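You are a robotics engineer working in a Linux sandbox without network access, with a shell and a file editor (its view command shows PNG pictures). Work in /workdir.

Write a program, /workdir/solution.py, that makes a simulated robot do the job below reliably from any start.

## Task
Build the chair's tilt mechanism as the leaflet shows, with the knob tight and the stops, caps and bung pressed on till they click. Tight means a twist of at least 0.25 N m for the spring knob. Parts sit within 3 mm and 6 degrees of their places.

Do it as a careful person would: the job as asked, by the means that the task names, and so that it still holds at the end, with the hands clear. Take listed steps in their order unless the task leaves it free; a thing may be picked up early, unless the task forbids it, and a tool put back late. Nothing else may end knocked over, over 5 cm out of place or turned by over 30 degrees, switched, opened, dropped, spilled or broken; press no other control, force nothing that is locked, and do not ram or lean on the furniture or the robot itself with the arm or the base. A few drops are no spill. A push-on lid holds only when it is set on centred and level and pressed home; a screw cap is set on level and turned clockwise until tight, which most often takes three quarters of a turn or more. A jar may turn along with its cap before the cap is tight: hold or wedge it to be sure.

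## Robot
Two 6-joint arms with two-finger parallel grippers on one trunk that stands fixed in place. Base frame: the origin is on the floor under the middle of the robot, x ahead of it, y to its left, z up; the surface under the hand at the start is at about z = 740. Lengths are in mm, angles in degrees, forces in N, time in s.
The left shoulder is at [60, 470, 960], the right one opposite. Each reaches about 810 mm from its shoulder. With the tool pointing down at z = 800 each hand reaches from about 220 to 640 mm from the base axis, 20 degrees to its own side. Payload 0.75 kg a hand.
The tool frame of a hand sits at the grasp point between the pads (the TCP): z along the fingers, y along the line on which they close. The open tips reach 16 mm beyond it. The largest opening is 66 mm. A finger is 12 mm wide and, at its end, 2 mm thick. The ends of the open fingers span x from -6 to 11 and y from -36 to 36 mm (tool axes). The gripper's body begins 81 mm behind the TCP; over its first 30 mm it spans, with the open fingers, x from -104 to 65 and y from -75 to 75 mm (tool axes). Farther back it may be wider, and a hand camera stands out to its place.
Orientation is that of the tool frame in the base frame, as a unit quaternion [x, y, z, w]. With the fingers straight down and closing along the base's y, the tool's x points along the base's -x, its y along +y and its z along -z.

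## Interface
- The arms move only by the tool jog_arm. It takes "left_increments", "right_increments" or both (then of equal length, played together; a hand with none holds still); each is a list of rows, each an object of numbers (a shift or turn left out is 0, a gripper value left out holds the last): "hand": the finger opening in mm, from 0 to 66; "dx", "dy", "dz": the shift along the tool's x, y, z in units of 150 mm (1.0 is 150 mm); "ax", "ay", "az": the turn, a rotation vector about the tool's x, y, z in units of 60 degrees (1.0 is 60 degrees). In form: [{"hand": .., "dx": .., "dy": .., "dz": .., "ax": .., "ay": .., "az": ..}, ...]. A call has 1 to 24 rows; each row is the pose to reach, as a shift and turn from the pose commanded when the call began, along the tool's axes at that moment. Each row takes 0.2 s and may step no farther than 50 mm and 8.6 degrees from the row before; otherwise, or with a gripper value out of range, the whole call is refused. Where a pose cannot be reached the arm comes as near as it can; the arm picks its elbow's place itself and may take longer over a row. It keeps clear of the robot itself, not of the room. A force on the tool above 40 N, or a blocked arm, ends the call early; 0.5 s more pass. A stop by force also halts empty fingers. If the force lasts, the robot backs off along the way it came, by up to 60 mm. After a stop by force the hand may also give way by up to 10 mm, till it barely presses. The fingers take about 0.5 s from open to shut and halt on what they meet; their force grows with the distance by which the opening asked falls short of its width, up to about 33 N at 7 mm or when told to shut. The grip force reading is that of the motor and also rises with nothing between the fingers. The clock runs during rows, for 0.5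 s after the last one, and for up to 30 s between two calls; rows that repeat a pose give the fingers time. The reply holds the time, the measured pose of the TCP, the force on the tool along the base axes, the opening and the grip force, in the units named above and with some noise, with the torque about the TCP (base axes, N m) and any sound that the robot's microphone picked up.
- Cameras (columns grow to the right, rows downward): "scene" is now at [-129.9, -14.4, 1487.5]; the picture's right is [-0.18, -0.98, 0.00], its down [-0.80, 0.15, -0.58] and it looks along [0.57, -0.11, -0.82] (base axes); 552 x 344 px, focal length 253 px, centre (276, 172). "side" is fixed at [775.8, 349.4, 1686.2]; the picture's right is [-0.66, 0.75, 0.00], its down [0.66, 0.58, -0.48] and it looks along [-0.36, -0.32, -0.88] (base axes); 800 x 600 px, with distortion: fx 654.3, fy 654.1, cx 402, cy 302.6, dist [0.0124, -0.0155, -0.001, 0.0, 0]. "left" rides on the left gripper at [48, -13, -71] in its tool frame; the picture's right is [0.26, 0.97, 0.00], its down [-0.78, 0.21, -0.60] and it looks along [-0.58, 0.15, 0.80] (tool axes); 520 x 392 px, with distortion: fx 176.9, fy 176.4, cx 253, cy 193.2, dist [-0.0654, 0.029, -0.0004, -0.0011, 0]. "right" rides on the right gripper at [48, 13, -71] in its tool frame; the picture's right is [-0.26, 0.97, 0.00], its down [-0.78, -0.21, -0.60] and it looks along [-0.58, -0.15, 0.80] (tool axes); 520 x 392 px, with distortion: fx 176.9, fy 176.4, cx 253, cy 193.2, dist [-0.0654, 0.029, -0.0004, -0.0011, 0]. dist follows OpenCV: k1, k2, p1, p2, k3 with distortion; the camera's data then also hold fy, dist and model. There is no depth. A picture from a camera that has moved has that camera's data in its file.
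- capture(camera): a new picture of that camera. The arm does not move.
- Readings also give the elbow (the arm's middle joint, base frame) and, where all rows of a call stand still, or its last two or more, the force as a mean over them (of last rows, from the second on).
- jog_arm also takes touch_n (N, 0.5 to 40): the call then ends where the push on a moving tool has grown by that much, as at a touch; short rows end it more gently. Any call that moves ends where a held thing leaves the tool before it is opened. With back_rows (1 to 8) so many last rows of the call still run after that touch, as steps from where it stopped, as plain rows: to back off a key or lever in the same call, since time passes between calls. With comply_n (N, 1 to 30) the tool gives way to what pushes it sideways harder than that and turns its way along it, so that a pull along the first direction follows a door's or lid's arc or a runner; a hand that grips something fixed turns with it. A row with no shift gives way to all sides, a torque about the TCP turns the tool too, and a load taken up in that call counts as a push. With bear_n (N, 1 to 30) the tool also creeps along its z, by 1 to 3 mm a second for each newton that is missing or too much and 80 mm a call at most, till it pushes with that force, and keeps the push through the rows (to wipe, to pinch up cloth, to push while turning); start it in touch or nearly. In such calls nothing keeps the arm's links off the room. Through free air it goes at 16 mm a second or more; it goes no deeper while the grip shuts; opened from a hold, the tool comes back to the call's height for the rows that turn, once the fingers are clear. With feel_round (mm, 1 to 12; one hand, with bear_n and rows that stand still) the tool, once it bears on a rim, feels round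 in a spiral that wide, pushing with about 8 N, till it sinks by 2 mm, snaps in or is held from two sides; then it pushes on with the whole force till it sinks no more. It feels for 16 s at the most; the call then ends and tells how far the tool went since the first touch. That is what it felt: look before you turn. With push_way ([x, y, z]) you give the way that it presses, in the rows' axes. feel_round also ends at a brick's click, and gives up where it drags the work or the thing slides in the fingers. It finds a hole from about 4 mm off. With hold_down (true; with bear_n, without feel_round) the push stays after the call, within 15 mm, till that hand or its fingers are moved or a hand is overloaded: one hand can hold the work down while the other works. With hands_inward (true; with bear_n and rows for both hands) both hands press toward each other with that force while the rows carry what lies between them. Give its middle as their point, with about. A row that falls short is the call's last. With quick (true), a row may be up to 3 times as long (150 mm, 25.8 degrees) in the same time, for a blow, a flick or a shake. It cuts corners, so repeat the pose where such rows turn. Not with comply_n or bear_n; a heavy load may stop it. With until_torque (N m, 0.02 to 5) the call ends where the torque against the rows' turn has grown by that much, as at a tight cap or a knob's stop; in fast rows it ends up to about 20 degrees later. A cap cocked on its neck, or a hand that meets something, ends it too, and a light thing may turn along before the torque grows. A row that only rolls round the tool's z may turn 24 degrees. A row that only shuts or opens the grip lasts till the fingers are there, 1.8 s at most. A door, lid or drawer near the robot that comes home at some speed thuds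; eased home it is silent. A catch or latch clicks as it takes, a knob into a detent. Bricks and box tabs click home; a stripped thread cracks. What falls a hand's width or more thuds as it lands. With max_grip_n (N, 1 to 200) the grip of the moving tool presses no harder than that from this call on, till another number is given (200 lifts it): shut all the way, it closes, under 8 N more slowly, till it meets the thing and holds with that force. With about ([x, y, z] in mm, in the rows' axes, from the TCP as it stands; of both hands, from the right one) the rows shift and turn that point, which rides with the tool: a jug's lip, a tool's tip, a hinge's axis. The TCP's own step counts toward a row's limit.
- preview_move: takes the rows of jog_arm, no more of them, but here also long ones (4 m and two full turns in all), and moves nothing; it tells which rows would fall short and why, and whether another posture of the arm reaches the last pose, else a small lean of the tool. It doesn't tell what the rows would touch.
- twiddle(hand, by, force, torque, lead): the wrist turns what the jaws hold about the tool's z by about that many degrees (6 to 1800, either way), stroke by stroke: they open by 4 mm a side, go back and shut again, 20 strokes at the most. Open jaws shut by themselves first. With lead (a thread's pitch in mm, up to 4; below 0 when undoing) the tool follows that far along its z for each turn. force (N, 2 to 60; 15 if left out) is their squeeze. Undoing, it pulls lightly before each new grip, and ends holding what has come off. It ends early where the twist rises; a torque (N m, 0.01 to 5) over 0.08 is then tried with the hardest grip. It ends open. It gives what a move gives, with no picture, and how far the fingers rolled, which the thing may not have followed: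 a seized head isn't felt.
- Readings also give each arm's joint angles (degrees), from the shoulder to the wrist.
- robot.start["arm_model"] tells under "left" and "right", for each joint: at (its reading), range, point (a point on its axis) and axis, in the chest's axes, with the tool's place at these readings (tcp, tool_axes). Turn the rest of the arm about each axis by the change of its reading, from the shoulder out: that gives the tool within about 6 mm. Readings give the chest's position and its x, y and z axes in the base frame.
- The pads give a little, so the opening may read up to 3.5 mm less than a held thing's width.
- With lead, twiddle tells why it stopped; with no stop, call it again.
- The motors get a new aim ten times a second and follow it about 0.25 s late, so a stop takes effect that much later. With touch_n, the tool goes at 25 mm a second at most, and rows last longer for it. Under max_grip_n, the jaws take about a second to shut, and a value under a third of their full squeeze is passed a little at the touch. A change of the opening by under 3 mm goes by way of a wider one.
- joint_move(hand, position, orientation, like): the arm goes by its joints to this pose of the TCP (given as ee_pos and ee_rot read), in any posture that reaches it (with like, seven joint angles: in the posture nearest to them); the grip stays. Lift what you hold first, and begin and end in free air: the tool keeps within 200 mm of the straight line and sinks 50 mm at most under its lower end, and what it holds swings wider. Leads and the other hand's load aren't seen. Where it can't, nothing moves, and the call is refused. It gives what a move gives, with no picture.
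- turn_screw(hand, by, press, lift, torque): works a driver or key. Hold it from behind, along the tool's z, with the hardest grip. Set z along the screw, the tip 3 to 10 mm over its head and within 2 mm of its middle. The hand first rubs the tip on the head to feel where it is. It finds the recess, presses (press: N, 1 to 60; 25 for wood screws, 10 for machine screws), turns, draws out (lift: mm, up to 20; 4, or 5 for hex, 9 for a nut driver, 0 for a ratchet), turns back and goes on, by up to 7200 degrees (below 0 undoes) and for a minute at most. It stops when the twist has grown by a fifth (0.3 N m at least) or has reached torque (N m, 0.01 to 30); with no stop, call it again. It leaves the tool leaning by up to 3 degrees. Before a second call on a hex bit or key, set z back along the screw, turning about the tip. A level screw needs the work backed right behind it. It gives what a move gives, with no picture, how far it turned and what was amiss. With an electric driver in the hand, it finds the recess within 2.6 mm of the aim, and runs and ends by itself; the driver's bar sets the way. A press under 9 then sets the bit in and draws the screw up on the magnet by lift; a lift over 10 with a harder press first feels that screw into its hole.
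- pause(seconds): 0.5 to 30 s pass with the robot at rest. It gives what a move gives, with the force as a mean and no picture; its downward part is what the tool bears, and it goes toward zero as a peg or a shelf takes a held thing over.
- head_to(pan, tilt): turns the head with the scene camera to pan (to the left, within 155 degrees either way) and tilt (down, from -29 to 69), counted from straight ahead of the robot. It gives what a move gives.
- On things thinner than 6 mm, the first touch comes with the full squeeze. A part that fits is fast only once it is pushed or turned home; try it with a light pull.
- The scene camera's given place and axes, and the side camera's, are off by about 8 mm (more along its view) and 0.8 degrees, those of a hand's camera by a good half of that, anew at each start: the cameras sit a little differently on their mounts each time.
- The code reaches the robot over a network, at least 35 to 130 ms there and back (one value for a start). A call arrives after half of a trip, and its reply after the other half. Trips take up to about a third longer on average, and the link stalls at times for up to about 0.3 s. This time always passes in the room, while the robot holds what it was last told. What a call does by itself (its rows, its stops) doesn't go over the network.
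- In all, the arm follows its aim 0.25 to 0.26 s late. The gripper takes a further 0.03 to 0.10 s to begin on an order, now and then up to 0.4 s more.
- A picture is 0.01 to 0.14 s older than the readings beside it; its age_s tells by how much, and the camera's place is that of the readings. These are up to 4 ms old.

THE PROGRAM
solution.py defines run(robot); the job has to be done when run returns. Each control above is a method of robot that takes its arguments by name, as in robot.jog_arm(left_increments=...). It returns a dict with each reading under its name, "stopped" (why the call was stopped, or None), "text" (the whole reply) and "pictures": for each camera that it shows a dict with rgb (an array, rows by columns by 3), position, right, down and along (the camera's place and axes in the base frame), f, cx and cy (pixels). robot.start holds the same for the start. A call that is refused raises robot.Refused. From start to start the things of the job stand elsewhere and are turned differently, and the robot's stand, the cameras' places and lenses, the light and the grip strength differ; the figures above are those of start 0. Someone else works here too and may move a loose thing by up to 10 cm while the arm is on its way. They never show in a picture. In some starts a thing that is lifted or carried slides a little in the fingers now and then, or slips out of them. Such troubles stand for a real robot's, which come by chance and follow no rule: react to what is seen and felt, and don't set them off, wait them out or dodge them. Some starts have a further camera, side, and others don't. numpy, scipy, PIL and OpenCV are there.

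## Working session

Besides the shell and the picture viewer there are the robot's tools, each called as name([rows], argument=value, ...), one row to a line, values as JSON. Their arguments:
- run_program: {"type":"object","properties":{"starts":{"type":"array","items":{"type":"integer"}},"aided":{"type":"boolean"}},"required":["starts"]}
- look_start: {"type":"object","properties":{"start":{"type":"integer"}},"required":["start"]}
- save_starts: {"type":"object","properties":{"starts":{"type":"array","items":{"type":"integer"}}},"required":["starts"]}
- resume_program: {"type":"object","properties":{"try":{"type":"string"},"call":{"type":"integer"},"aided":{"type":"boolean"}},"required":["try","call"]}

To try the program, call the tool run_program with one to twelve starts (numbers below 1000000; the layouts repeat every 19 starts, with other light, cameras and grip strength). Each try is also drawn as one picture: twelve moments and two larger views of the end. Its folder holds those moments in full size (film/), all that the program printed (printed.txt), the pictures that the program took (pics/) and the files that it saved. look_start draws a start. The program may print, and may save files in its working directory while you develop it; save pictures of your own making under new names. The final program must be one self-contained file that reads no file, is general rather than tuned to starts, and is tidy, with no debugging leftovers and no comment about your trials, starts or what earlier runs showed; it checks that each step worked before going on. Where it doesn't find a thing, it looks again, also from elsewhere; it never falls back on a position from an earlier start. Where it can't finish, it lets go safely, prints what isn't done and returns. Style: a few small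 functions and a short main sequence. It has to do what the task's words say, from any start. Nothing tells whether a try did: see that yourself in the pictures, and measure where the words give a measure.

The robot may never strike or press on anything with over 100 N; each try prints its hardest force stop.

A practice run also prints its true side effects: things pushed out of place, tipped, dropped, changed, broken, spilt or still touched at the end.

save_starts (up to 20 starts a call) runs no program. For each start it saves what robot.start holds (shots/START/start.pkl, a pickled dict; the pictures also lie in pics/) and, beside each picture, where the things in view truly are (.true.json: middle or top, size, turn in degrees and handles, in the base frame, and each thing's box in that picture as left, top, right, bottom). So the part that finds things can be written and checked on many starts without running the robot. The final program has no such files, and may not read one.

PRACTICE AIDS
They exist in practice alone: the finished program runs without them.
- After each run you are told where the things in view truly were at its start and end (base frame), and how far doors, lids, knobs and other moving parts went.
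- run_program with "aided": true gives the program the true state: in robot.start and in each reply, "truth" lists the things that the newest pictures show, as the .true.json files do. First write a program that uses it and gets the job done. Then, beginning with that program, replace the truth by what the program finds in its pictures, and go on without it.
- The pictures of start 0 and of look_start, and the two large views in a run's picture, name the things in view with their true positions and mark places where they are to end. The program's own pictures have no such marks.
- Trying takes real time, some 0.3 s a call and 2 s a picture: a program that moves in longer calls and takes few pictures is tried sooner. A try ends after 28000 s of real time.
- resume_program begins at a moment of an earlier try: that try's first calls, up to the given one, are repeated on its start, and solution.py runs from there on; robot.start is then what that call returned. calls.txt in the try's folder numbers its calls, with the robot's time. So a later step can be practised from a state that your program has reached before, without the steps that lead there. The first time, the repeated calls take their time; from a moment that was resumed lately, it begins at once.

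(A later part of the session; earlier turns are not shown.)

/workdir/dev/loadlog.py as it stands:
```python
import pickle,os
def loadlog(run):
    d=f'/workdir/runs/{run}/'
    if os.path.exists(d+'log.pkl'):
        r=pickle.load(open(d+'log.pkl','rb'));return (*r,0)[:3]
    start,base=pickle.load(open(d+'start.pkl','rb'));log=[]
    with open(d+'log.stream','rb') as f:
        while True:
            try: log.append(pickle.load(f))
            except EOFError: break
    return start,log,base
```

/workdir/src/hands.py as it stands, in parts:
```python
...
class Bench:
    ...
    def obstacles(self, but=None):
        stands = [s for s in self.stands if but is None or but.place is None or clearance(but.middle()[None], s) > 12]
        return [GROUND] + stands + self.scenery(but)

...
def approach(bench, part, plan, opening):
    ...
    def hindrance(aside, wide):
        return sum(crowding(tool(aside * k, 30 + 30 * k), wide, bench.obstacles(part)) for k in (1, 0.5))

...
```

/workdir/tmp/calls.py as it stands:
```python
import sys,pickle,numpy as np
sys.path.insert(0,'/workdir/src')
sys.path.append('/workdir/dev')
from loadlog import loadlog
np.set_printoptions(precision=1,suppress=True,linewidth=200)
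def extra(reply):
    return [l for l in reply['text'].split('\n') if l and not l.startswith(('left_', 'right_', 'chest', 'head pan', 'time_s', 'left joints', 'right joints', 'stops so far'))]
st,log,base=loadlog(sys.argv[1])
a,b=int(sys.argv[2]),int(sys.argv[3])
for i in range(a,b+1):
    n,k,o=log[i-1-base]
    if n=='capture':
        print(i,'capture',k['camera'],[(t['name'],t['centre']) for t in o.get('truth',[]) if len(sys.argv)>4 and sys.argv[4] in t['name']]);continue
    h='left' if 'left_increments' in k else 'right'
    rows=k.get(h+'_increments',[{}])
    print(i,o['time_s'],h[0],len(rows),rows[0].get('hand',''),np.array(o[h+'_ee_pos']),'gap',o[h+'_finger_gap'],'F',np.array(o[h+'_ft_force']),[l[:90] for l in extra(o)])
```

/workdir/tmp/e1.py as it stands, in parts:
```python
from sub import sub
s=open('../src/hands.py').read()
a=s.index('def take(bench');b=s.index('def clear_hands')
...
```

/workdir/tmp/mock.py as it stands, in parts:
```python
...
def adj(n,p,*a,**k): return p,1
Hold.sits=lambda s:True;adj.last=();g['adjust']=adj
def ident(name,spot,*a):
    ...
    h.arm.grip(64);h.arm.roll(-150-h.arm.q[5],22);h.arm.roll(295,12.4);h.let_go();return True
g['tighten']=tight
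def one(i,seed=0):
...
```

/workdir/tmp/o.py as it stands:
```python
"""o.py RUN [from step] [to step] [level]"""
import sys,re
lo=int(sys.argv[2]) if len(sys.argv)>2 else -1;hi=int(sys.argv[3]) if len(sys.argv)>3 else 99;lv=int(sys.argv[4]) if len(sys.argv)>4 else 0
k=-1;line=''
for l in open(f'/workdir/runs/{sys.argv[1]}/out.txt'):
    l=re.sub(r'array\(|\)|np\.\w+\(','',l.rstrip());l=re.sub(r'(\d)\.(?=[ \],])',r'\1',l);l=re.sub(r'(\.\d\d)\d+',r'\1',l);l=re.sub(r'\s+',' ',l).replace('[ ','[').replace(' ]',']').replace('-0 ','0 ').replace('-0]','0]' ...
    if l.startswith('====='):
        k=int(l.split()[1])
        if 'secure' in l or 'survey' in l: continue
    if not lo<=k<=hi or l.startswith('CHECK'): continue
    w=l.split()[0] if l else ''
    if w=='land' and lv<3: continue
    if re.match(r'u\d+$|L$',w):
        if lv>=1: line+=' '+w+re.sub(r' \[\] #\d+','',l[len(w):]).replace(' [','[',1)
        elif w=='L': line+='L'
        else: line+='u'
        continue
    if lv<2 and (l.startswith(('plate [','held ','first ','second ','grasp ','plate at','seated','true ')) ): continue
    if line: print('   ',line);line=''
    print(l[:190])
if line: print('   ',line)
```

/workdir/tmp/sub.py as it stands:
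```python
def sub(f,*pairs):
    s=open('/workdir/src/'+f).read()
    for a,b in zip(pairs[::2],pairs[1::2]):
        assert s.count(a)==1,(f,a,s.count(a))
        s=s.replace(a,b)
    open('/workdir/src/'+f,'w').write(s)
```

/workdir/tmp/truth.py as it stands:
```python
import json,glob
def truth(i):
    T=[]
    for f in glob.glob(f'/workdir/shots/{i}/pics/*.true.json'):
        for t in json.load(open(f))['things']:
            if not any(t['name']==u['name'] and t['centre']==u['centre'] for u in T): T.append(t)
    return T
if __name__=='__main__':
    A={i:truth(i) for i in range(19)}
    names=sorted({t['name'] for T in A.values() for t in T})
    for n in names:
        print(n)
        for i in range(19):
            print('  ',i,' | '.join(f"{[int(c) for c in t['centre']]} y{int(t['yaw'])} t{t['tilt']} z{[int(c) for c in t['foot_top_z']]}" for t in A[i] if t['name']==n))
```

```bash
cd /workdir/tmp; python - <<'E'
from sub import sub
sub('hands.py','30 + 30 * k), wide, bench.obstacles(part))','30 + 30 * k), wide, bench.obstacles())')
E
sed -i "s/^Hold.sits=lambda s:True;/g['judge']=lambda n,p,*a,**k:(1,p);Hold.sits=lambda s:True;/" mock.py; sed -i "s/^g\['start_thread'\].*/&/" mock.py; tail -22 mock.py; cd ..; python build.py aid y2; cd tmp; (OMP_NUM_THREADS=1 python mock.py 4 17 9 1 8 > o0.txt 2>&1 & OMP_NUM_THREADS=1 python mock.py 2 0 18 11 14 > o1.txt 2>&1; wait); cat o0.txt o1.txt | grep -v '^plans\|laying\|^brace' | cut -c1-160
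```

```text
    B.table=Table.__new__(Table);B.table.trays=[]
    for side,c,yaw,off in((1,ro['centre'],ro['yaw'],(-122,0,0)),(-1,pin['centre'],se['yaw']+90,(117,3,0))):
        tr=Tray.__new__(Tray);tr.side,tr.half=side,np.divide(TRAYS[side],2);tr.place=flat(*c[:2],yaw,TABLE)@pose(off)
        tr.solids=[box(tr.half[0]*np.array((-1,1)),tr.half[1]*np.array((-1,1)),(0,12),'wood')];B.table.trays.append(tr);B.stands+=[([Rod(r,12,19,'wood',(x,y,0))],tr.place) for x,y,r in TRAY_PEGS[side]]
    B.table.bodies=[(t.solids,t.place) for t in B.table.trays]+[(LEAFLET,flat(max(t.place[0,3]+t.half[0] for t in B.table.trays),np.mean([t.place[1,3] for t in B.table.trays]),0,TABLE))];B.table.edge=min(t.place[0,3]-t.half[0] for t in B.table.trays)-30
    B.loose=from_truth(T)
    for a in B.arms: a.wall=680+a.side*np.mean([t.place[1,3] for t in B.table.trays])
    for p in B.loose:
        if p.name in HOMES: p.sure=True;B.stands.append(stand_under(p.name,p.place))
        else:
            t=thing(T,[k for k,v in NAMES.items() if v==p.name][0],p.middle())
            Rm=turn(Z,rng.uniform(0,360))@turn(Y,-t['tilt']);p.place=pose(t['centre']-Rm@middle(p.name),Rm)
    B.site=choose_site(B);say('edge',round(B.table.edge),'site',B.site[:2,3])
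    for a in B.arms: a.park(66)
    fails=0
    while len(B.fitted)<15 and fails<2:
        k=len(B.fitted)
        try: fit_part(B);secure(B);fails=0
        except Trouble as e:
            import traceback;say('TROUBLE',k,e,[f.name for f in traceback.extract_tb(e.__traceback__)][2:]);fails+=1
    print('=====',i,'fitted',len(B.fitted),'calls',R.n,round(time.time()-t0),'s');print('\n'.join(LOG))
for i in sys.argv[1:]: one(int(i))
===== 4 fitted 15 calls 664 57 s
edge 198 site [365. -70.]
drag right [38.2, -10.0, 13.0, -90.0, 0.0] [-7. 99.  0.] 2.6
spin right 198 90
HIT left table ['make_click', 'press', 'move']
HIT left plate ['make_click', 'press', 'move']
TROUBLE 1 a pose is out of reach ['make_click', 'press', 'urge', 'reach']
HIT left table ['make_ready', 'locate', 'inspect']
HIT left plate ['make_ready', 'locate', 'inspect']
HIT right table ['make_click', 'press', 'move']
HIT right spring ['make_click', 'press', 'move']
HIT right hand ['make_click', 'press', 'move']
===== 17 fitted 15 calls 710 76 s
edge 248 site [358. -60.]
drag right [-38.2, -10.0, 13.0, -90.0, 0.0] [-128.   32.    0.] 2.6
spin right 192 90
drag right [-38.2, -10.0, 13.0, -90.0, 0.0] [-10. -10.  -0.] 2.6
HIT left table ['make_click', 'press', 'move']
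HIT left plate ['make_click', 'press', 'move']
TROUBLE 2 a pose is out of reach ['make_click', 'press', 'urge', 'reach']
HIT left plate ['take', 'approach', 'travel']
HIT right hand ['make_click', 'press', 'move']
===== 9 fitted 15 calls 675 65 s
edge 295 site [ 405. -100.]
drag left [0.0, 46.0, 60.0, 60.0, -20.0] [-136.  -89.    0.] 14.1
spin right 215 90
TROUBLE 0 a pose is out of reach ['make_click', 'press', 'urge', 'reach']
HIT left table ['make_ready', 'locate', 'inspect']
HIT left plate ['make_ready', 'locate', 'inspect']
HIT right table ['make_click', 'press', 'move']
HIT right tray ['make_click', 'press', 'move']
TROUBLE 7 a pose is out of reach ['make_click', 'press', 'urge', 'reach']
===== 1 fitted 15 calls 674 48 s
edge 277 site [397. -50.]
drag left [38.2, -10.0, 13.0, -90.0, 0.0] [-58. -41.   0.] 2.9
spin left 64 270
drag right [38.2, -10.0, 13.0, 90.0, 10.0] [-10. -80.  -0.] 3.6
HIT left table ['make_click', 'press', 'move']
HIT left plate ['make_click', 'press', 'move']
HIT right table ['make_click', 'press', 'move']
HIT right tray ['make_click', 'press', 'move']
HIT right seat ['make_click', 'press', 'move']
===== 8 fitted 15 calls 710 89 s
edge 277 site [ 417. -120.]
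drag left [38.2, -10.0, 13.0, 90.0, 20.0] [  -8. -113.    0.] 4.6
spin right 100 90
drag right [38.2, -10.0, 13.0, -90.0, 0.0] [-10. -80.  -0.] 2.6
TROUBLE 0 a pose is out of reach ['make_click', 'press', 'urge', 'reach']
HIT left table ['make_ready', 'locate', 'inspect']
HIT right table ['make_click', 'press', 'move']
HIT right pin ['make_click', 'press', 'move']
HIT right tray ['make_click', 'press', 'move']
TROUBLE 7 a pose is out of reach ['make_click', 'press', 'urge', 'reach']
===== 2 fitted 15 calls 653 58 s
edge 248 site [ 418. -120.]
drag right [-38.2, -10.0, 13.0, -90.0, 0.0] [-16. -18.   0.] 2.6
spin right -21 270
HIT right table ['make_click', 'press', 'move']
HIT right plate ['make_click', 'press', 'move']
TROUBLE 7 a pose is out of reach ['make_click', 'press', 'urge', 'reach']
HIT right hand ['make_click', 'press', 'move']
===== 0 fitted 2 calls 88 9 s
edge 265 site [375. -80.]
drag right [0.0, 46.0, 60.0, 60.0, -10.0] [-150.  -50.    0.] 13.0
spin right 131 90
TROUBLE 0 a pose is out of reach ['make_click', 'press', 'move']
HIT left table ['make_ready', 'locate', 'inspect']
HIT left plate ['make_ready', 'locate', 'inspect']
TROUBLE 1 a pose is out of reach ['make_click', 'press', 'urge', 'reach']
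===== 18 fitted 2 calls 122 18 s
edge 237 site [ 385. -110.]
drag right [38.2, -10.0, 22.0, -90.0, 20.0] [-131.  -80.    0.] 6.7
spin right 111 90
TROUBLE 0 a pose is out of reach ['make_click', 'press', 'urge', 'reach']
HIT left table ['make_ready', 'locate', 'inspect']
HIT left plate ['make_ready', 'locate', 'inspect']
TROUBLE 1 a pose is out of reach ['make_click', 'press', 'urge', 'reach']
===== 11 fitted 2 calls 105 13 s
edge 291 site [ 401. -100.]
drag right [38.2, -10.0, 13.0, 90.0, 10.0] [-108.  -52.    0.] 3.6
spin right 27 90
TROUBLE 0 a pose is out of reach ['make_click', 'press', 'urge', 'reach']
HIT left table ['make_ready', 'locate', 'inspect']
HIT left plate ['make_ready', 'locate', 'inspect']
TROUBLE 1 a pose is out of reach ['make_click', 'press', 'urge', 'reach']
===== 14 fitted 15 calls 667 45 s
edge 248 site [ 388. -120.]
drag right [-38.2, -10.0, 13.0, -90.0, 0.0] [-26.  87.   0.] 2.6
spin right -102 270
HIT right table ['make_click', 'press', 'move']
HIT right plate ['make_click', 'press', 'move']
HIT left plate ['make_click', 'press', 'move']
HIT right hand ['make_click', 'press', 'move']
```

```bash
cd /workdir/tmp; sed -i "s/^g\['tighten'\]=tight/g['tighten']=tight;g['make_click']=lambda h:True/" mock.py; (OMP_NUM_THREADS=1 python mock.py 0 18 9 > o0.txt 2>&1 & OMP_NUM_THREADS=1 python mock.py 11 17 1 > o1.txt 2>&1; wait); cat o0.txt o1.txt | grep -v '^plans\|laying\|^brace' | cut -c1-160
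```

```text
===== 0 fitted 15 calls 490 52 s
edge 265 site [375. -80.]
drag right [0.0, 46.0, 60.0, 60.0, -10.0] [-150.  -50.    0.] 13.0
spin right 131 90
===== 18 fitted 15 calls 508 53 s
edge 237 site [ 385. -110.]
drag right [38.2, -10.0, 22.0, -90.0, 20.0] [-131.  -80.    0.] 6.7
spin right 111 90
===== 9 fitted 15 calls 524 57 s
edge 295 site [ 405. -100.]
drag left [0.0, 46.0, 60.0, 60.0, -20.0] [-136.  -89.    0.] 14.1
spin right 215 90
===== 11 fitted 15 calls 476 48 s
edge 291 site [ 401. -100.]
drag right [38.2, -10.0, 13.0, 90.0, 10.0] [-108.  -52.    0.] 3.6
spin right 27 90
===== 17 fitted 15 calls 535 70 s
edge 248 site [358. -60.]
drag right [-38.2, -10.0, 13.0, -90.0, 0.0] [-128.   32.    0.] 2.6
spin right 192 90
drag right [-38.2, -10.0, 13.0, -90.0, 0.0] [-10. -10.  -0.] 2.6
===== 1 fitted 15 calls 470 40 s
edge 277 site [397. -50.]
drag left [38.2, -10.0, 13.0, -90.0, 0.0] [-58. -41.   0.] 2.9
spin left 64 270
drag right [38.2, -10.0, 13.0, 90.0, 10.0] [-10. -80.  -0.] 3.6
```

run_program(starts=[95,96,97,99,102,103,104,105,108,111,112,113], aided=true)

```text
start 95: the program ran to its end; ended at 1028 s after 646 calls; force stops 0; side effects: none; picture: runs/046_start95/film.png
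truly, at the start (base frame, mm): cheek plate middle [520.0, -39.0, 786.0], turned 151.0 degrees; socket rocker middle [615.0, 270.0, 785.0], turned 0.0 degrees; pivot bush middle [445.0, 248.0, 776.0], turned 90.0 degrees; pivot bush middle [414.0, -307.0, 776.0], turned 88.0 degrees; pivot pin middle [337.0, -375.0, 776.0], turned -25.0 degrees; paddle lever middle [370.0, 270.0, 776.0], turned -52.0 degrees; spring seat middle [489.0, -307.0, 766.0], turned -92.0 degrees; tension spring middle [324.0, -524.0, 755.0], turned -177.0 degrees; thrust washer middle [485.0, -449.0, 764.0], turned -92.0 degrees; tilt stop middle [496.0, 266.0, 758.0], turned 14.0 degrees; tilt stop middle [424.0, 177.0, 758.0], turned -49.0 degrees; tilt stop middle [530.0, 132.0, 746.0], turned -143.0 degrees; pin cap middle [445.0, 331.0, 776.0], turned 8.0 degrees; lever cap middle [412.0, -394.0, 776.0], turned 61.0 degrees; spring knob middle [570.0, -261.0, 764.0], turned 2.0 degrees; socket bung middle [435.0, -251.0, 752.0], turned -87.0 degrees
truly, at the end (base frame, mm): cheek plate middle [379.0, -90.0, 786.0], turned -92.0 degrees; socket rocker middle [386.0, -91.0, 781.0], turned -91.0 degrees; pivot bush middle [370.0, -47.0, 770.0], turned 91.0 degrees; pivot bush middle [368.0, -133.0, 770.0], turned 121.0 degrees; pivot pin middle [369.0, -92.0, 769.0], turned 80.0 degrees; paddle lever middle [319.0, -3.0, 767.0], turned -89.0 degrees; spring seat middle [489.0, -307.0, 766.0], turned -92.0 degrees; tension spring middle [324.0, -524.0, 755.0], turned -177.0 degrees; thrust washer middle [485.0, -449.0, 764.0], turned -92.0 degrees; tilt stop middle [469.0, -105.0, 750.0], turned -166.0 degrees; tilt stop middle [308.0, -69.0, 750.0], turned 86.0 degrees; tilt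 stop middle [307.0, -107.0, 750.0], turned -149.0 degrees; pin cap middle [371.0, -27.0, 769.0], turned 137.0 degrees; lever cap middle [412.0, -394.0, 776.0], turned 61.0 degrees; spring knob middle [570.0, -261.0, 764.0], turned 2.0 degrees; socket bung middle [435.0, -251.0, 752.0], turned -87.0 degrees
Trouble: the plate is not to be seen
Trouble: there is no room for the lever
Trouble: there is no room for the lever
Trouble: there is no room for the lever
Stopped there is no room for the lever
Trouble on leaving: there is no room for the lever
fitted 8 []

start 96: the program ran to its end; ended at 1837 s after 1149 calls; force stops 0; side effects: none; picture: runs/046_start96/film.png
truly, at the start (base frame, mm): cheek plate middle [461.0, 63.0, 786.0], turned -142.0 degrees; socket rocker middle [617.0, 344.0, 785.0], turned -4.0 degrees; pivot bush middle [446.0, 333.0, 776.0], turned 86.0 degrees; pivot bush middle [431.0, -188.0, 776.0], turned 85.0 degrees; pivot pin middle [350.0, -251.0, 776.0], turned -24.0 degrees; paddle lever middle [373.0, 360.0, 776.0], turned -56.0 degrees; spring seat middle [506.0, -192.0, 766.0], turned -95.0 degrees; tension spring middle [618.0, -190.0, 774.0], turned 148.0 degrees; thrust washer middle [493.0, -333.0, 764.0], turned -95.0 degrees; tilt stop middle [620.0, 164.0, 746.0], turned 74.0 degrees; tilt stop middle [633.0, 541.0, 746.0], turned -11.0 degrees; tilt stop middle [512.0, 366.0, 758.0], turned 137.0 degrees; pin cap middle [452.0, 416.0, 776.0], turned 5.0 degrees; lever cap middle [423.0, -274.0, 776.0], turned 58.0 degrees; spring knob middle [599.0, -260.0, 768.0], turned 176.0 degrees; socket bung middle [415.0, -420.0, 752.0], turned 113.0 degrees
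truly, at the end (base frame, mm): cheek plate middle [396.0, -54.0, 786.0], turned -96.0 degrees; socket rocker middle [403.0, -56.0, 781.0], turned -95.0 degrees; pivot bush middle [390.0, -11.0, 770.0], turned 40.0 degrees; pivot bush middle [382.0, -96.0, 770.0], turned -5.0 degrees; pivot pin middle [386.0, -55.0, 769.0], turned 48.0 degrees; paddle lever middle [341.0, 7.0, 769.0], turned -92.0 degrees; spring seat middle [441.0, -59.0, 770.0], turned 129.0 degrees; tension spring middle [441.0, -58.0, 792.0], turned 98.0 degrees; thrust washer middle [441.0, -60.0, 816.0], turned 71.0 degrees; tilt stop middle [326.0, -28.0, 750.0], turned -22.0 degrees; tilt stop middle [484.0, -76.0, 750.0], turned -72.0 degrees; tilt stop middle [322.0, -66.0, 750.0], turned 130.0 degrees; pin cap middle [393.0, 10.0, 769.0], turned 2.0 degrees; lever cap middle [331.0, -89.0, 771.0], turned -156.0 degrees; spring knob middle [442.0, -59.0, 835.0], turned -16.0 degrees; socket bung middle [335.0, -49.0, 807.0], turned 121.0 degrees
Trouble: the bush does not go in
Trouble: the knob's thread does not take
fitted 15 []

start 97: the program ran to its end; ended at 1571 s after 986 calls; force stops 0; side effects: none; picture: runs/046_start97/film.png
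truly, at the start (base frame, mm): cheek plate middle [433.0, -100.0, 786.0], turned -81.0 degrees; socket rocker middle [565.0, 220.0, 785.0], turned 0.0 degrees; pivot bush middle [395.0, 198.0, 776.0], turned 90.0 degrees; pivot bush middle [395.0, -363.0, 776.0], turned 90.0 degrees; pivot pin middle [320.0, -433.0, 776.0], turned -26.0 degrees; paddle lever middle [320.0, 220.0, 776.0], turned -52.0 degrees; spring seat middle [470.0, -360.0, 766.0], turned -90.0 degrees; tension spring middle [552.0, -525.0, 774.0], turned -176.0 degrees; thrust washer middle [470.0, -502.0, 764.0], turned -90.0 degrees; tilt stop middle [432.0, 386.0, 746.0], turned -178.0 degrees; tilt stop middle [589.0, -75.0, 746.0], turned -127.0 degrees; tilt stop middle [632.0, 177.0, 746.0], turned -106.0 degrees; pin cap middle [395.0, 281.0, 776.0], turned 8.0 degrees; lever cap middle [395.0, -449.0, 776.0], turned 64.0 degrees; spring knob middle [563.0, -409.0, 768.0], turned 111.0 degrees; socket bung middle [315.0, -310.0, 752.0], turned -77.0 degrees
truly, at the end (base frame, mm): cheek plate middle [363.0, -130.0, 786.0], turned -83.0 degrees; socket rocker middle [370.0, -129.0, 781.0], turned -82.0 degrees; pivot bush middle [348.0, -88.0, 770.0], turned 51.0 degrees; pivot bush middle [358.0, -173.0, 770.0], turned 12.0 degrees; pivot pin middle [354.0, -133.0, 769.0], turned 106.0 degrees; paddle lever middle [295.0, -83.0, 769.0], turned -81.0 degrees; spring seat middle [408.0, -124.0, 770.0], turned 172.0 degrees; tension spring middle [408.0, -125.0, 792.0], turned -65.0 degrees; thrust washer middle [408.0, -124.0, 816.0], turned -158.0 degrees; tilt stop middle [454.0, -130.0, 750.0], turned 159.0 degrees; tilt stop middle [289.0, -120.0, 750.0], turned 20.0 degrees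; tilt stop middle [294.0, -157.0, 750.0], turned -39.0 degrees; pin cap middle [345.0, -68.0, 769.0], turned 33.0 degrees; lever cap middle [307.0, -178.0, 771.0], turned -66.0 degrees; spring knob middle [408.0, -124.0, 835.0], turned -90.0 degrees; socket bung middle [302.0, -139.0, 807.0], turned 65.0 degrees
Trouble: the way to the stop is blocked
fitted 15 []

start 99: the program ran to its end; ended at 1576 s after 977 calls; force stops 0; side effects: none; picture: runs/046_start99/film.png
truly, at the start (base frame, mm): cheek plate middle [362.0, -168.0, 786.0], turned 84.0 degrees; socket rocker middle [517.0, 269.0, 785.0], turned -3.0 degrees; pivot bush middle [346.0, 258.0, 776.0], turned 86.0 degrees; pivot bush middle [345.0, -313.0, 776.0], turned 90.0 degrees; pivot pin middle [270.0, -383.0, 776.0], turned -26.0 degrees; paddle lever middle [272.0, 284.0, 776.0], turned -55.0 degrees; spring seat middle [420.0, -310.0, 766.0], turned -90.0 degrees; tension spring middle [538.0, -204.0, 762.0], turned -95.0 degrees; thrust washer middle [420.0, -452.0, 764.0], turned -90.0 degrees; tilt stop middle [436.0, 120.0, 746.0], turned -118.0 degrees; tilt stop middle [479.0, 425.0, 749.0], turned 105.0 degrees; tilt stop middle [466.0, 28.0, 746.0], turned -127.0 degrees; pin cap middle [351.0, 341.0, 776.0], turned 5.0 degrees; lever cap middle [345.0, -399.0, 776.0], turned 64.0 degrees; spring knob middle [523.0, -465.0, 768.0], turned -132.0 degrees; socket bung middle [531.0, -285.0, 764.0], turned 122.0 degrees
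truly, at the end (base frame, mm): cheek plate middle [376.0, -75.0, 786.0], turned -89.0 degrees; socket rocker middle [383.0, -75.0, 781.0], turned -88.0 degrees; pivot bush middle [366.0, -32.0, 770.0], turned 96.0 degrees; pivot bush middle [367.0, -118.0, 770.0], turned 8.0 degrees; pivot pin middle [366.0, -77.0, 769.0], turned -179.0 degrees; paddle lever middle [313.0, -21.0, 769.0], turned -86.0 degrees; spring seat middle [422.0, -75.0, 770.0], turned 59.0 degrees; tension spring middle [423.0, -75.0, 792.0], turned 115.0 degrees; thrust washer middle [423.0, -74.0, 816.0], turned 105.0 degrees; tilt stop middle [304.0, -94.0, 750.0], turned -101.0 degrees; tilt stop middle [466.0, -86.0, 750.0], turned -89.0 degrees; tilt stop middle [304.0, -56.0, 750.0], turned -84.0 degrees; pin cap middle [365.0, -12.0, 769.0], turned 179.0 degrees; lever cap middle [315.0, -117.0, 771.0], turned -86.0 degrees; spring knob middle [422.0, -74.0, 835.0], turned -80.0 degrees; socket bung middle [314.0, -77.0, 807.0], turned 92.0 degrees
Trouble: the right arm was stopped: stopped in row 13 (right hand): the held thing left the tool; the commanded pose is now the measured one
Trouble: the plate is not to be seen
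fitted 15 []

start 102: the program ran to its end; ended at 1348 s after 906 calls; force stops 0; side effects: none; picture: runs/046_start102/film.png
truly, at the start (base frame, mm): cheek plate middle [420.0, -124.0, 786.0], turned -97.0 degrees; socket rocker middle [595.0, 330.0, 785.0], turned -14.0 degrees; pivot bush middle [425.0, 350.0, 776.0], turned 76.0 degrees; pivot bush middle [395.0, -263.0, 776.0], turned 90.0 degrees; pivot pin middle [320.0, -333.0, 776.0], turned -25.0 degrees; paddle lever middle [357.0, 390.0, 776.0], turned -66.0 degrees; spring seat middle [470.0, -260.0, 766.0], turned -90.0 degrees; tension spring middle [574.0, -145.0, 762.0], turned -77.0 degrees; thrust washer middle [470.0, -402.0, 764.0], turned -90.0 degrees; tilt stop middle [457.0, 126.0, 746.0], turned -165.0 degrees; tilt stop middle [554.0, 160.0, 746.0], turned -78.0 degrees; tilt stop middle [271.0, 191.0, 746.0], turned -156.0 degrees; pin cap middle [445.0, 431.0, 776.0], turned -6.0 degrees; lever cap middle [395.0, -349.0, 776.0], turned 63.0 degrees; spring knob middle [486.0, -464.0, 756.0], turned -162.0 degrees; socket bung middle [412.0, -449.0, 752.0], turned 49.0 degrees
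truly, at the end (base frame, mm): cheek plate middle [348.0, -55.0, 786.0], turned -91.0 degrees; socket rocker middle [356.0, -55.0, 781.0], turned -90.0 degrees; pivot bush middle [339.0, -12.0, 770.0], turned 139.0 degrees; pivot bush middle [338.0, -97.0, 770.0], turned 1.0 degrees; pivot pin middle [339.0, -56.0, 769.0], turned 84.0 degrees; paddle lever middle [288.0, 1.0, 769.0], turned -88.0 degrees; spring seat middle [394.0, -56.0, 770.0], turned -166.0 degrees; tension spring middle [393.0, -56.0, 792.0], turned 175.0 degrees; thrust washer middle [394.0, -56.0, 816.0], turned -1.0 degrees; tilt stop middle [276.0, -34.0, 750.0], turned -1.0 degrees; tilt stop middle [438.0, -68.0, 750.0], turned 179.0 degrees; tilt stop middle [276.0, -72.0, 750.0], turned -63.0 degrees; pin cap middle [339.0, 9.0, 769.0], turned 96.0 degrees; lever cap middle [286.0, -94.0, 771.0], turned -177.0 degrees; spring knob middle [394.0, -55.0, 835.0], turned -118.0 degrees; socket bung middle [287.0, -55.0, 807.0], turned 5.0 degrees
fitted 15 []

start 103: the program ran to its end; ended at 2680 s after 1664 calls; force stops 1, the hardest at 40 N; side effects: none; picture: runs/046_start103/film.png
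truly, at the start (base frame, mm): cheek plate middle [425.0, 63.0, 786.0], turned -178.0 degrees; socket rocker middle [589.0, 337.0, 785.0], turned -1.0 degrees; pivot bush middle [419.0, 317.0, 776.0], turned 89.0 degrees; pivot bush middle [441.0, -257.0, 776.0], turned 87.0 degrees; pivot pin middle [363.0, -323.0, 776.0], turned -27.0 degrees; paddle lever middle [344.0, 340.0, 776.0], turned -53.0 degrees; spring seat middle [516.0, -258.0, 766.0], turned -93.0 degrees; tension spring middle [356.0, -175.0, 762.0], turned -73.0 degrees; thrust washer middle [509.0, -400.0, 764.0], turned -93.0 degrees; tilt stop middle [678.0, 364.0, 746.0], turned 54.0 degrees; tilt stop middle [673.0, 244.0, 746.0], turned 64.0 degrees; tilt stop middle [389.0, 363.0, 758.0], turned 11.0 degrees; pin cap middle [420.0, 400.0, 776.0], turned 8.0 degrees; lever cap middle [437.0, -343.0, 776.0], turned 60.0 degrees; spring knob middle [439.0, -130.0, 756.0], turned 49.0 degrees; socket bung middle [620.0, -231.0, 764.0], turned 129.0 degrees
truly, at the end (base frame, mm): cheek plate middle [412.0, -116.0, 786.0], turned -91.0 degrees; socket rocker middle [420.0, -117.0, 781.0], turned -91.0 degrees; pivot bush middle [403.0, -73.0, 770.0], turned 146.0 degrees; pivot bush middle [401.0, -159.0, 770.0], turned -16.0 degrees; pivot pin middle [402.0, -118.0, 769.0], turned 100.0 degrees; paddle lever middle [352.0, -60.0, 769.0], turned -85.0 degrees; spring seat middle [458.0, -117.0, 770.0], turned 179.0 degrees; tension spring middle [459.0, -117.0, 792.0], turned -133.0 degrees; thrust washer middle [458.0, -118.0, 817.0], turned 59.0 degrees; tilt stop middle [501.0, -130.0, 750.0], turned 20.0 degrees; tilt stop middle [339.0, -133.0, 750.0], turned 44.0 degrees; tilt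 stop middle [340.0, -95.0, 750.0], turned 70.0 degrees; pin cap middle [404.0, -53.0, 769.0], turned 18.0 degrees; lever cap middle [350.0, -155.0, 771.0], turned -74.0 degrees; spring knob middle [318.0, 90.0, 756.0], turned 153.0 degrees; socket bung middle [620.0, -232.0, 764.0], turned 129.0 degrees
Trouble: the stop is not where it was
Trouble: the left arm was stopped: stopped in row 3 (left hand): the force on the tool passed its limit at 40 N (the readings are from after the stop); the commanded pose is now the measured one
Trouble: the knob cannot be brought to its place
Trouble: the knob cannot be brought to its place
Trouble: the knob cannot be brought to its place
Trouble: the knob cannot be brought to its place
Stopped the knob cannot be brought to its place
fitted 13 []

start 104: the program ran to its end; ended at 1761 s after 1092 calls; force stops 0; side effects: none; picture: runs/046_start104/film.png
truly, at the start (base frame, mm): cheek plate middle [532.0, -7.0, 786.0], turned 67.0 degrees; socket rocker middle [607.0, 258.0, 785.0], turned -5.0 degrees; pivot bush middle [435.0, 251.0, 776.0], turned 85.0 degrees; pivot bush middle [445.0, -313.0, 776.0], turned 90.0 degrees; pivot pin middle [370.0, -383.0, 776.0], turned -24.0 degrees; paddle lever middle [363.0, 280.0, 776.0], turned -57.0 degrees; spring seat middle [520.0, -310.0, 766.0], turned -90.0 degrees; tension spring middle [693.0, -394.0, 755.0], turned -88.0 degrees; thrust washer middle [520.0, -452.0, 764.0], turned -90.0 degrees; tilt stop middle [711.0, 256.0, 746.0], turned 78.0 degrees; tilt stop middle [462.0, 215.0, 758.0], turned -91.0 degrees; tilt stop middle [341.0, -113.0, 746.0], turned -57.0 degrees; pin cap middle [443.0, 334.0, 776.0], turned 3.0 degrees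; lever cap middle [445.0, -399.0, 776.0], turned 63.0 degrees; spring knob middle [404.0, -224.0, 756.0], turned 51.0 degrees; socket bung middle [613.0, -285.0, 764.0], turned 100.0 degrees
truly, at the end (base frame, mm): cheek plate middle [402.0, -104.0, 786.0], turned -93.0 degrees; socket rocker middle [409.0, -104.0, 781.0], turned -92.0 degrees; pivot bush middle [394.0, -60.0, 770.0], turned 89.0 degrees; pivot bush middle [390.0, -146.0, 770.0], turned 3.0 degrees; pivot pin middle [392.0, -105.0, 769.0], turned 108.0 degrees; paddle lever middle [343.0, -46.0, 769.0], turned -90.0 degrees; spring seat middle [448.0, -107.0, 770.0], turned 132.0 degrees; tension spring middle [448.0, -107.0, 792.0], turned -62.0 degrees; thrust washer middle [447.0, -107.0, 816.0], turned -153.0 degrees; tilt stop middle [491.0, -120.0, 750.0], turned 73.0 degrees; tilt stop middle [331.0, -81.0, 750.0], turned 102.0 degrees; tilt stop middle [329.0, -119.0, 750.0], turned -47.0 degrees; pin cap middle [395.0, -40.0, 769.0], turned 14.0 degrees; lever cap middle [338.0, -142.0, 771.0], turned -118.0 degrees; spring knob middle [448.0, -106.0, 835.0], turned 34.0 degrees; socket bung middle [340.0, -102.0, 807.0], turned -85.0 degrees
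fitted 15 []

start 105: the program ran to its end; ended at 1549 s after 1017 calls; force stops 0; side effects: none; picture: runs/046_start105/film.png
truly, at the start (base frame, mm): cheek plate middle [416.0, -83.0, 786.0], turned 106.0 degrees; socket rocker middle [534.0, 342.0, 785.0], turned 0.0 degrees; pivot bush middle [364.0, 321.0, 776.0], turned 90.0 degrees; pivot bush middle [395.0, -263.0, 776.0], turned 90.0 degrees; pivot pin middle [320.0, -332.0, 776.0], turned -21.0 degrees; paddle lever middle [289.0, 343.0, 776.0], turned -53.0 degrees; spring seat middle [470.0, -260.0, 766.0], turned -90.0 degrees; tension spring middle [342.0, -231.0, 774.0], turned -80.0 degrees; thrust washer middle [470.0, -402.0, 764.0], turned -90.0 degrees; tilt stop middle [340.0, 96.0, 746.0], turned 69.0 degrees; tilt stop middle [592.0, 180.0, 746.0], turned 141.0 degrees; tilt stop middle [297.0, 173.0, 746.0], turned -119.0 degrees; pin cap middle [364.0, 404.0, 776.0], turned 8.0 degrees; lever cap middle [395.0, -349.0, 776.0], turned 62.0 degrees; spring knob middle [371.0, -467.0, 756.0], turned -77.0 degrees; socket bung middle [583.0, -82.0, 752.0], turned 110.0 degrees
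truly, at the end (base frame, mm): cheek plate middle [347.0, -63.0, 786.0], turned -93.0 degrees; socket rocker middle [354.0, -64.0, 781.0], turned -91.0 degrees; pivot bush middle [339.0, -20.0, 770.0], turned 75.0 degrees; pivot bush middle [335.0, -106.0, 770.0], turned 8.0 degrees; pivot pin middle [337.0, -65.0, 769.0], turned 58.0 degrees; paddle lever middle [287.0, -6.0, 769.0], turned -90.0 degrees; spring seat middle [393.0, -65.0, 770.0], turned -62.0 degrees; tension spring middle [394.0, -66.0, 792.0], turned 66.0 degrees; thrust washer middle [393.0, -65.0, 816.0], turned -18.0 degrees; tilt stop middle [276.0, -41.0, 750.0], turned 145.0 degrees; tilt stop middle [436.0, -80.0, 750.0], turned 33.0 degrees; tilt stop middle [274.0, -79.0, 750.0], turned -63.0 degrees; pin cap middle [339.0, 0.0, 769.0], turned 169.0 degrees; lever cap middle [283.0, -101.0, 771.0], turned -178.0 degrees; spring knob middle [393.0, -66.0, 835.0], turned -41.0 degrees; socket bung middle [285.0, -62.0, 807.0], turned -168.0 degrees
fitted 15 []

start 108: the program ran to its end; ended at 1545 s after 993 calls; force stops 0; side effects: none; picture: runs/046_start108/film.png
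truly, at the start (base frame, mm): cheek plate middle [516.0, -8.0, 786.0], turned 1.0 degrees; socket rocker middle [559.0, 299.0, 785.0], turned -3.0 degrees; pivot bush middle [388.0, 286.0, 776.0], turned 87.0 degrees; pivot bush middle [395.0, -263.0, 776.0], turned 90.0 degrees; pivot pin middle [320.0, -333.0, 776.0], turned -25.0 degrees; paddle lever middle [315.0, 312.0, 776.0], turned -55.0 degrees; spring seat middle [470.0, -260.0, 766.0], turned -90.0 degrees; tension spring middle [375.0, -180.0, 762.0], turned -137.0 degrees; thrust washer middle [470.0, -402.0, 764.0], turned -90.0 degrees; tilt stop middle [362.0, 333.0, 758.0], turned -64.0 degrees; tilt stop middle [330.0, 496.0, 746.0], turned -94.0 degrees; tilt stop middle [332.0, -22.0, 746.0], turned 136.0 degrees; pin cap middle [393.0, 369.0, 776.0], turned 5.0 degrees; lever cap middle [395.0, -349.0, 776.0], turned 63.0 degrees; spring knob middle [473.0, -475.0, 756.0], turned 48.0 degrees; socket bung middle [350.0, -85.0, 752.0], turned -123.0 degrees
truly, at the end (base frame, mm): cheek plate middle [356.0, -60.0, 786.0], turned -84.0 degrees; socket rocker middle [363.0, -59.0, 781.0], turned -83.0 degrees; pivot bush middle [342.0, -18.0, 770.0], turned 100.0 degrees; pivot bush middle [351.0, -103.0, 770.0], turned 13.0 degrees; pivot pin middle [347.0, -63.0, 769.0], turned 112.0 degrees; paddle lever middle [289.0, -12.0, 769.0], turned -81.0 degrees; spring seat middle [401.0, -54.0, 770.0], turned -174.0 degrees; tension spring middle [401.0, -54.0, 792.0], turned 168.0 degrees; thrust washer middle [402.0, -55.0, 816.0], turned 156.0 degrees; tilt stop middle [286.0, -86.0, 750.0], turned 80.0 degrees; tilt stop middle [447.0, -62.0, 750.0], turned -14.0 degrees; tilt stop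 middle [282.0, -48.0, 750.0], turned 127.0 degrees; pin cap middle [339.0, 2.0, 769.0], turned 98.0 degrees; lever cap middle [299.0, -107.0, 771.0], turned -115.0 degrees; spring knob middle [402.0, -55.0, 835.0], turned -153.0 degrees; socket bung middle [295.0, -68.0, 807.0], turned 168.0 degrees
fitted 15 []

start 111: the program ran to its end; ended at 1464 s after 924 calls; force stops 0; side effects: none; picture: runs/046_start111/film.png
truly, at the start (base frame, mm): cheek plate middle [426.0, -62.0, 786.0], turned 178.0 degrees; socket rocker middle [558.0, 242.0, 785.0], turned -9.0 degrees; pivot bush middle [386.0, 246.0, 776.0], turned 81.0 degrees; pivot bush middle [381.0, -304.0, 776.0], turned 89.0 degrees; pivot pin middle [305.0, -372.0, 776.0], turned -27.0 degrees; paddle lever middle [315.0, 279.0, 776.0], turned -61.0 degrees; spring seat middle [456.0, -303.0, 766.0], turned -91.0 degrees; tension spring middle [524.0, -528.0, 762.0], turned 5.0 degrees; thrust washer middle [453.0, -445.0, 764.0], turned -91.0 degrees; tilt stop middle [292.0, 46.0, 746.0], turned -53.0 degrees; tilt stop middle [570.0, -22.0, 746.0], turned 149.0 degrees; tilt stop middle [577.0, -137.0, 746.0], turned -125.0 degrees; pin cap middle [399.0, 328.0, 776.0], turned 0.0 degrees; lever cap middle [379.0, -390.0, 776.0], turned 62.0 degrees; spring knob middle [592.0, -462.0, 766.0], turned 96.0 degrees; socket bung middle [585.0, -329.0, 764.0], turned -112.0 degrees
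truly, at the end (base frame, mm): cheek plate middle [371.0, -81.0, 786.0], turned -93.0 degrees; socket rocker middle [378.0, -81.0, 781.0], turned -91.0 degrees; pivot bush middle [362.0, -38.0, 770.0], turned 90.0 degrees; pivot bush middle [359.0, -123.0, 770.0], turned 23.0 degrees; pivot pin middle [361.0, -83.0, 769.0], turned 96.0 degrees; paddle lever middle [311.0, -24.0, 769.0], turned -90.0 degrees; spring seat middle [416.0, -83.0, 770.0], turned -61.0 degrees; tension spring middle [416.0, -83.0, 792.0], turned -57.0 degrees; thrust washer middle [417.0, -83.0, 816.0], turned 102.0 degrees; tilt stop middle [299.0, -59.0, 750.0], turned -107.0 degrees; tilt stop middle [460.0, -97.0, 750.0], turned -153.0 degrees; tilt stop middle [298.0, -97.0, 750.0], turned -81.0 degrees; pin cap middle [363.0, -17.0, 769.0], turned 111.0 degrees; lever cap middle [308.0, -119.0, 771.0], turned -88.0 degrees; spring knob middle [416.0, -83.0, 835.0], turned 138.0 degrees; socket bung middle [309.0, -80.0, 807.0], turned 65.0 degrees
fitted 15 []

start 112: the program ran to its end; ended at 1599 s after 1033 calls; force stops 0; side effects: none; picture: runs/046_start112/film.png
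truly, at the start (base frame, mm): cheek plate middle [476.0, -82.0, 786.0], turned 90.0 degrees; socket rocker middle [565.0, 320.0, 785.0], turned 0.0 degrees; pivot bush middle [395.0, 298.0, 776.0], turned 90.0 degrees; pivot bush middle [395.0, -263.0, 776.0], turned 90.0 degrees; pivot pin middle [320.0, -333.0, 776.0], turned -25.0 degrees; paddle lever middle [320.0, 320.0, 776.0], turned -52.0 degrees; spring seat middle [470.0, -260.0, 766.0], turned -90.0 degrees; tension spring middle [440.0, -192.0, 762.0], turned -94.0 degrees; thrust washer middle [470.0, -402.0, 764.0], turned -90.0 degrees; tilt stop middle [410.0, 471.0, 746.0], turned -30.0 degrees; tilt stop middle [656.0, 347.0, 746.0], turned -67.0 degrees; tilt stop middle [596.0, 190.0, 749.0], turned 177.0 degrees; pin cap middle [395.0, 381.0, 776.0], turned 8.0 degrees; lever cap middle [395.0, -349.0, 776.0], turned 63.0 degrees; spring knob middle [657.0, -347.0, 756.0], turned -36.0 degrees; socket bung middle [388.0, -462.0, 756.0], turned -142.0 degrees
truly, at the end (base frame, mm): cheek plate middle [362.0, -61.0, 786.0], turned -91.0 degrees; socket rocker middle [369.0, -61.0, 781.0], turned -89.0 degrees; pivot bush middle [352.0, -18.0, 770.0], turned 94.0 degrees; pivot bush middle [352.0, -104.0, 770.0], turned -1.0 degrees; pivot pin middle [352.0, -63.0, 769.0], turned 90.0 degrees; paddle lever middle [301.0, -6.0, 769.0], turned -87.0 degrees; spring seat middle [408.0, -62.0, 770.0], turned -62.0 degrees; tension spring middle [407.0, -63.0, 792.0], turned 24.0 degrees; thrust washer middle [408.0, -62.0, 816.0], turned -46.0 degrees; tilt stop middle [290.0, -79.0, 750.0], turned 120.0 degrees; tilt stop middle [452.0, -74.0, 750.0], turned -40.0 degrees; tilt stop middle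 [290.0, -41.0, 750.0], turned 44.0 degrees; pin cap middle [352.0, 2.0, 769.0], turned 150.0 degrees; lever cap middle [300.0, -102.0, 771.0], turned -129.0 degrees; spring knob middle [408.0, -62.0, 835.0], turned -62.0 degrees; socket bung middle [300.0, -62.0, 807.0], turned 60.0 degrees
Trouble: a pose is out of reach
fitted 15 []

start 113: the program ran to its end; ended at 1887 s after 1205 calls; force stops 0; side effects: none; picture: runs/046_start113/film.png
truly, at the start (base frame, mm): cheek plate middle [514.0, -40.0, 786.0], turned 171.0 degrees; socket rocker middle [565.0, 220.0, 785.0], turned 0.0 degrees; pivot bush middle [395.0, 198.0, 776.0], turned 90.0 degrees; pivot bush middle [376.0, -346.0, 776.0], turned 98.0 degrees; pivot pin middle [311.0, -425.0, 776.0], turned -16.0 degrees; paddle lever middle [320.0, 220.0, 776.0], turned -52.0 degrees; spring seat middle [450.0, -333.0, 766.0], turned -82.0 degrees; tension spring middle [533.0, -203.0, 762.0], turned 167.0 degrees; thrust washer middle [469.0, -474.0, 764.0], turned -82.0 degrees; tilt stop middle [373.0, 34.0, 746.0], turned -152.0 degrees; tilt stop middle [419.0, 113.0, 758.0], turned -17.0 degrees; tilt stop middle [671.0, 223.0, 746.0], turned -158.0 degrees; pin cap middle [395.0, 281.0, 776.0], turned 8.0 degrees; lever cap middle [387.0, -432.0, 776.0], turned 70.0 degrees; spring knob middle [309.0, -298.0, 763.0], turned 65.0 degrees; socket bung middle [466.0, -585.0, 752.0], turned -31.0 degrees
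truly, at the end (base frame, mm): cheek plate middle [430.0, -133.0, 786.0], turned -91.0 degrees; socket rocker middle [438.0, -133.0, 781.0], turned -90.0 degrees; pivot bush middle [421.0, -90.0, 770.0], turned 93.0 degrees; pivot bush middle [420.0, -175.0, 770.0], turned 1.0 degrees; pivot pin middle [421.0, -135.0, 770.0], turned 121.0 degrees; paddle lever middle [370.0, -77.0, 769.0], turned -85.0 degrees; spring seat middle [476.0, -134.0, 770.0], turned -173.0 degrees; tension spring middle [476.0, -134.0, 792.0], turned -86.0 degrees; thrust washer middle [477.0, -133.0, 817.0], turned -76.0 degrees; tilt stop middle [358.0, -151.0, 750.0], turned -16.0 degrees; tilt stop middle [520.0, -146.0, 750.0], turned -25.0 degrees; pin cap middle [422.0, -69.0, 769.0], turned 139.0 degrees; lever cap middle [368.0, -173.0, 771.0], turned -53.0 degrees; spring knob middle [479.0, -337.0, 772.0], turned -89.0 degrees; socket bung middle [466.0, -585.0, 752.0], turned -31.0 degrees; spring board middle [428.0, -407.0, 757.0], turned -82.0 degrees
Trouble: the knob cannot be brought to its place
Trouble: the knob cannot be brought to its place
Trouble: the right arm was stopped: stopped in row 3 (right hand): the held thing left the tool; the commanded pose is now the measured one
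Trouble: the knob cannot be brought to its place
Stopped the knob cannot be brought to its place
fitted 13 []
```

```bash
cd /workdir; cp -r src src_046; python tmp/o.py 046_start95 8 8 2 | cut -c1-170 | head -90
```

```text
===== 8 fit_part #585
plate at [382 -87.7] 0
plans lever [('left', 2.8]
brace right ((62, -88, 4, 90, 15
plate [0 7.6 -0.6 0.1 0.5 -0.3] 66 135
plate [-0.9 -9.5 0.8 0 -0.4 -0.4] 69 147
plate [-0.9 -9.6 0.8 0 -0.4 -0.4] 68 149
take lever left 2.8 [370.1 271.9 780.5] [7.9 0 63.4 155.9 0 -90]
look [0.1 -0.2 -3.1] 0.79
look [-0.4 0.4 -1.2] 0.82
second [-0.1 0 -0.3 0.3 0.4 0.1] [542 630]
true [0.1 1.7 1.1] tilt 90 90
grasp [0.5 -0.5 0.2 -0.2 0 0.2] 7.0
plate [-0.6 -7.3 -0.8 0.2 0.3 0.2] 187 226
held [-0.5 -0.4 -0.2 0 -0.3 0] [51 77] [0.7]
inhand [0.2 0.4 0.5] 91 88
     L[-0.8 -1.4 80.2]
plate [-0.1 -0.1 -0.7 0.2 0.3 0.1] 123 144
held [-0.4 -0.4 0 -0.2 -0.2 0.3] [85 100] [0.8]
inhand [0.3 1.1 0.5] 89 90
     L[0.3 0.1 77.7] u0[0.6 1.2 75.3] u0[0.6 1.7 73.9] u2[-0.3 0.3 72] u0[-1.3 0.1 70.1] u0[-1.1 0.2 69.2] u2[-1.1 -0.7 64.4] u2[-1 -0.5 57.6] u2[-0.8 -0.6 48.4] u2[-0.7 
plate [1.3 1.4 2 0 0.7 0.2] 57 106
plate [-20.7 -1.8 0.1 0 -0.1 11.9] 15 76
plate [-98 47.5 -0.1 0 0 0.2] 53 74
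held [1.3 -0.4 2 -0.1 0.5 0.2] [47 120] [0.3]
SLID? [-8.6 0.1 6.5 0.2 -0.6 -0.3] [0.4]
inhand [100.5 -47.4 1] 87 90
seen [-1.7 -47.4 -70.2] [] #627
plate [2.9 6 0 0 0 -2.1] 17 72
plate [16.1 -18.8 0 0 0 0.5] 33 88
plate [16.1 -18.8 0 0 0 0.5] 33 88
TROUBLE the plate is not to be seen #635
===== 8 fit_part #635
recover lever 7.0 [319.6 -102.2 768]
TROUBLE there is no room for the lever #636
===== 8 fit_part #636
recover lever 7.0 [319.7 -102.2 768]
TROUBLE there is no room for the lever #637
===== 8 fit_part #637
recover lever 7.0 [319.8 -102.2 767.9]
TROUBLE there is no room for the lever #638
recover lever 7.0 [319.7 -102.2 767.7]
```

```bash
cd /workdir; python show.py 046_start95 585-640; python show.py 046_start95 588,607,612,627 1.6 0,392,0,520
```

```text
585l* 591r 596l* 598l* 605l* 611l* 627l* 635lTraceback (most recent call last):
  File "/workdir/show.py", line 16, in <module>
    v=View(list(log[i][2]['pictures'].values())[0]);im=cv2.resize((255*(v.rgb/255)**.7).astype(np.uint8),None,fx=z,fy=z,interpolation=cv2.INTER_CUBIC)
                ~~~~~~~~~^^^^^^^^^^^^
KeyError: 'pictures'
```

```bash
cd /workdir; python show.py 046_start95 591,605,611,627 1.6 0,392,0,520; python tmp/calls.py 046_start95 585 593 plate | cut -c1-200
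```

```text
585 capture left [('cheek plate', [379.0, -90.0, 786.0])]
586 933.1 r 3  [ 362.1 -160.1  774. ] gap 18.8 F [0.6 0.4 0.3] []
587 934.1 r 1 30.8 [ 361.9 -160.6  773.8] gap 30.8 F [-1.  -1.5 -0.8] []
588 936.1 r 7  [ 362.4 -187.   811. ] gap 30.8 F [ 5.4  3.7 -4.5] []
589 940.6 l 19  [360.2 395.6 958.1] gap 50.2 F [ 4.6 -1.4  0.1] []
590 944.8 r 15 0.0 [ 289.  -156.9  821.8] gap 0.0 F [0.9 1.  3.2] []
591 capture right [('cheek plate', [379.0, -90.0, 786.0])]
592 946.8 r 3  [ 296.9 -157.4  766.3] gap 0.0 F [-4.2 -2.9  3.7] []
593 948.5 r 5  [ 297.5 -154.3  759.7] gap 0.0 F [-6.8 -7.  16.5] []
```

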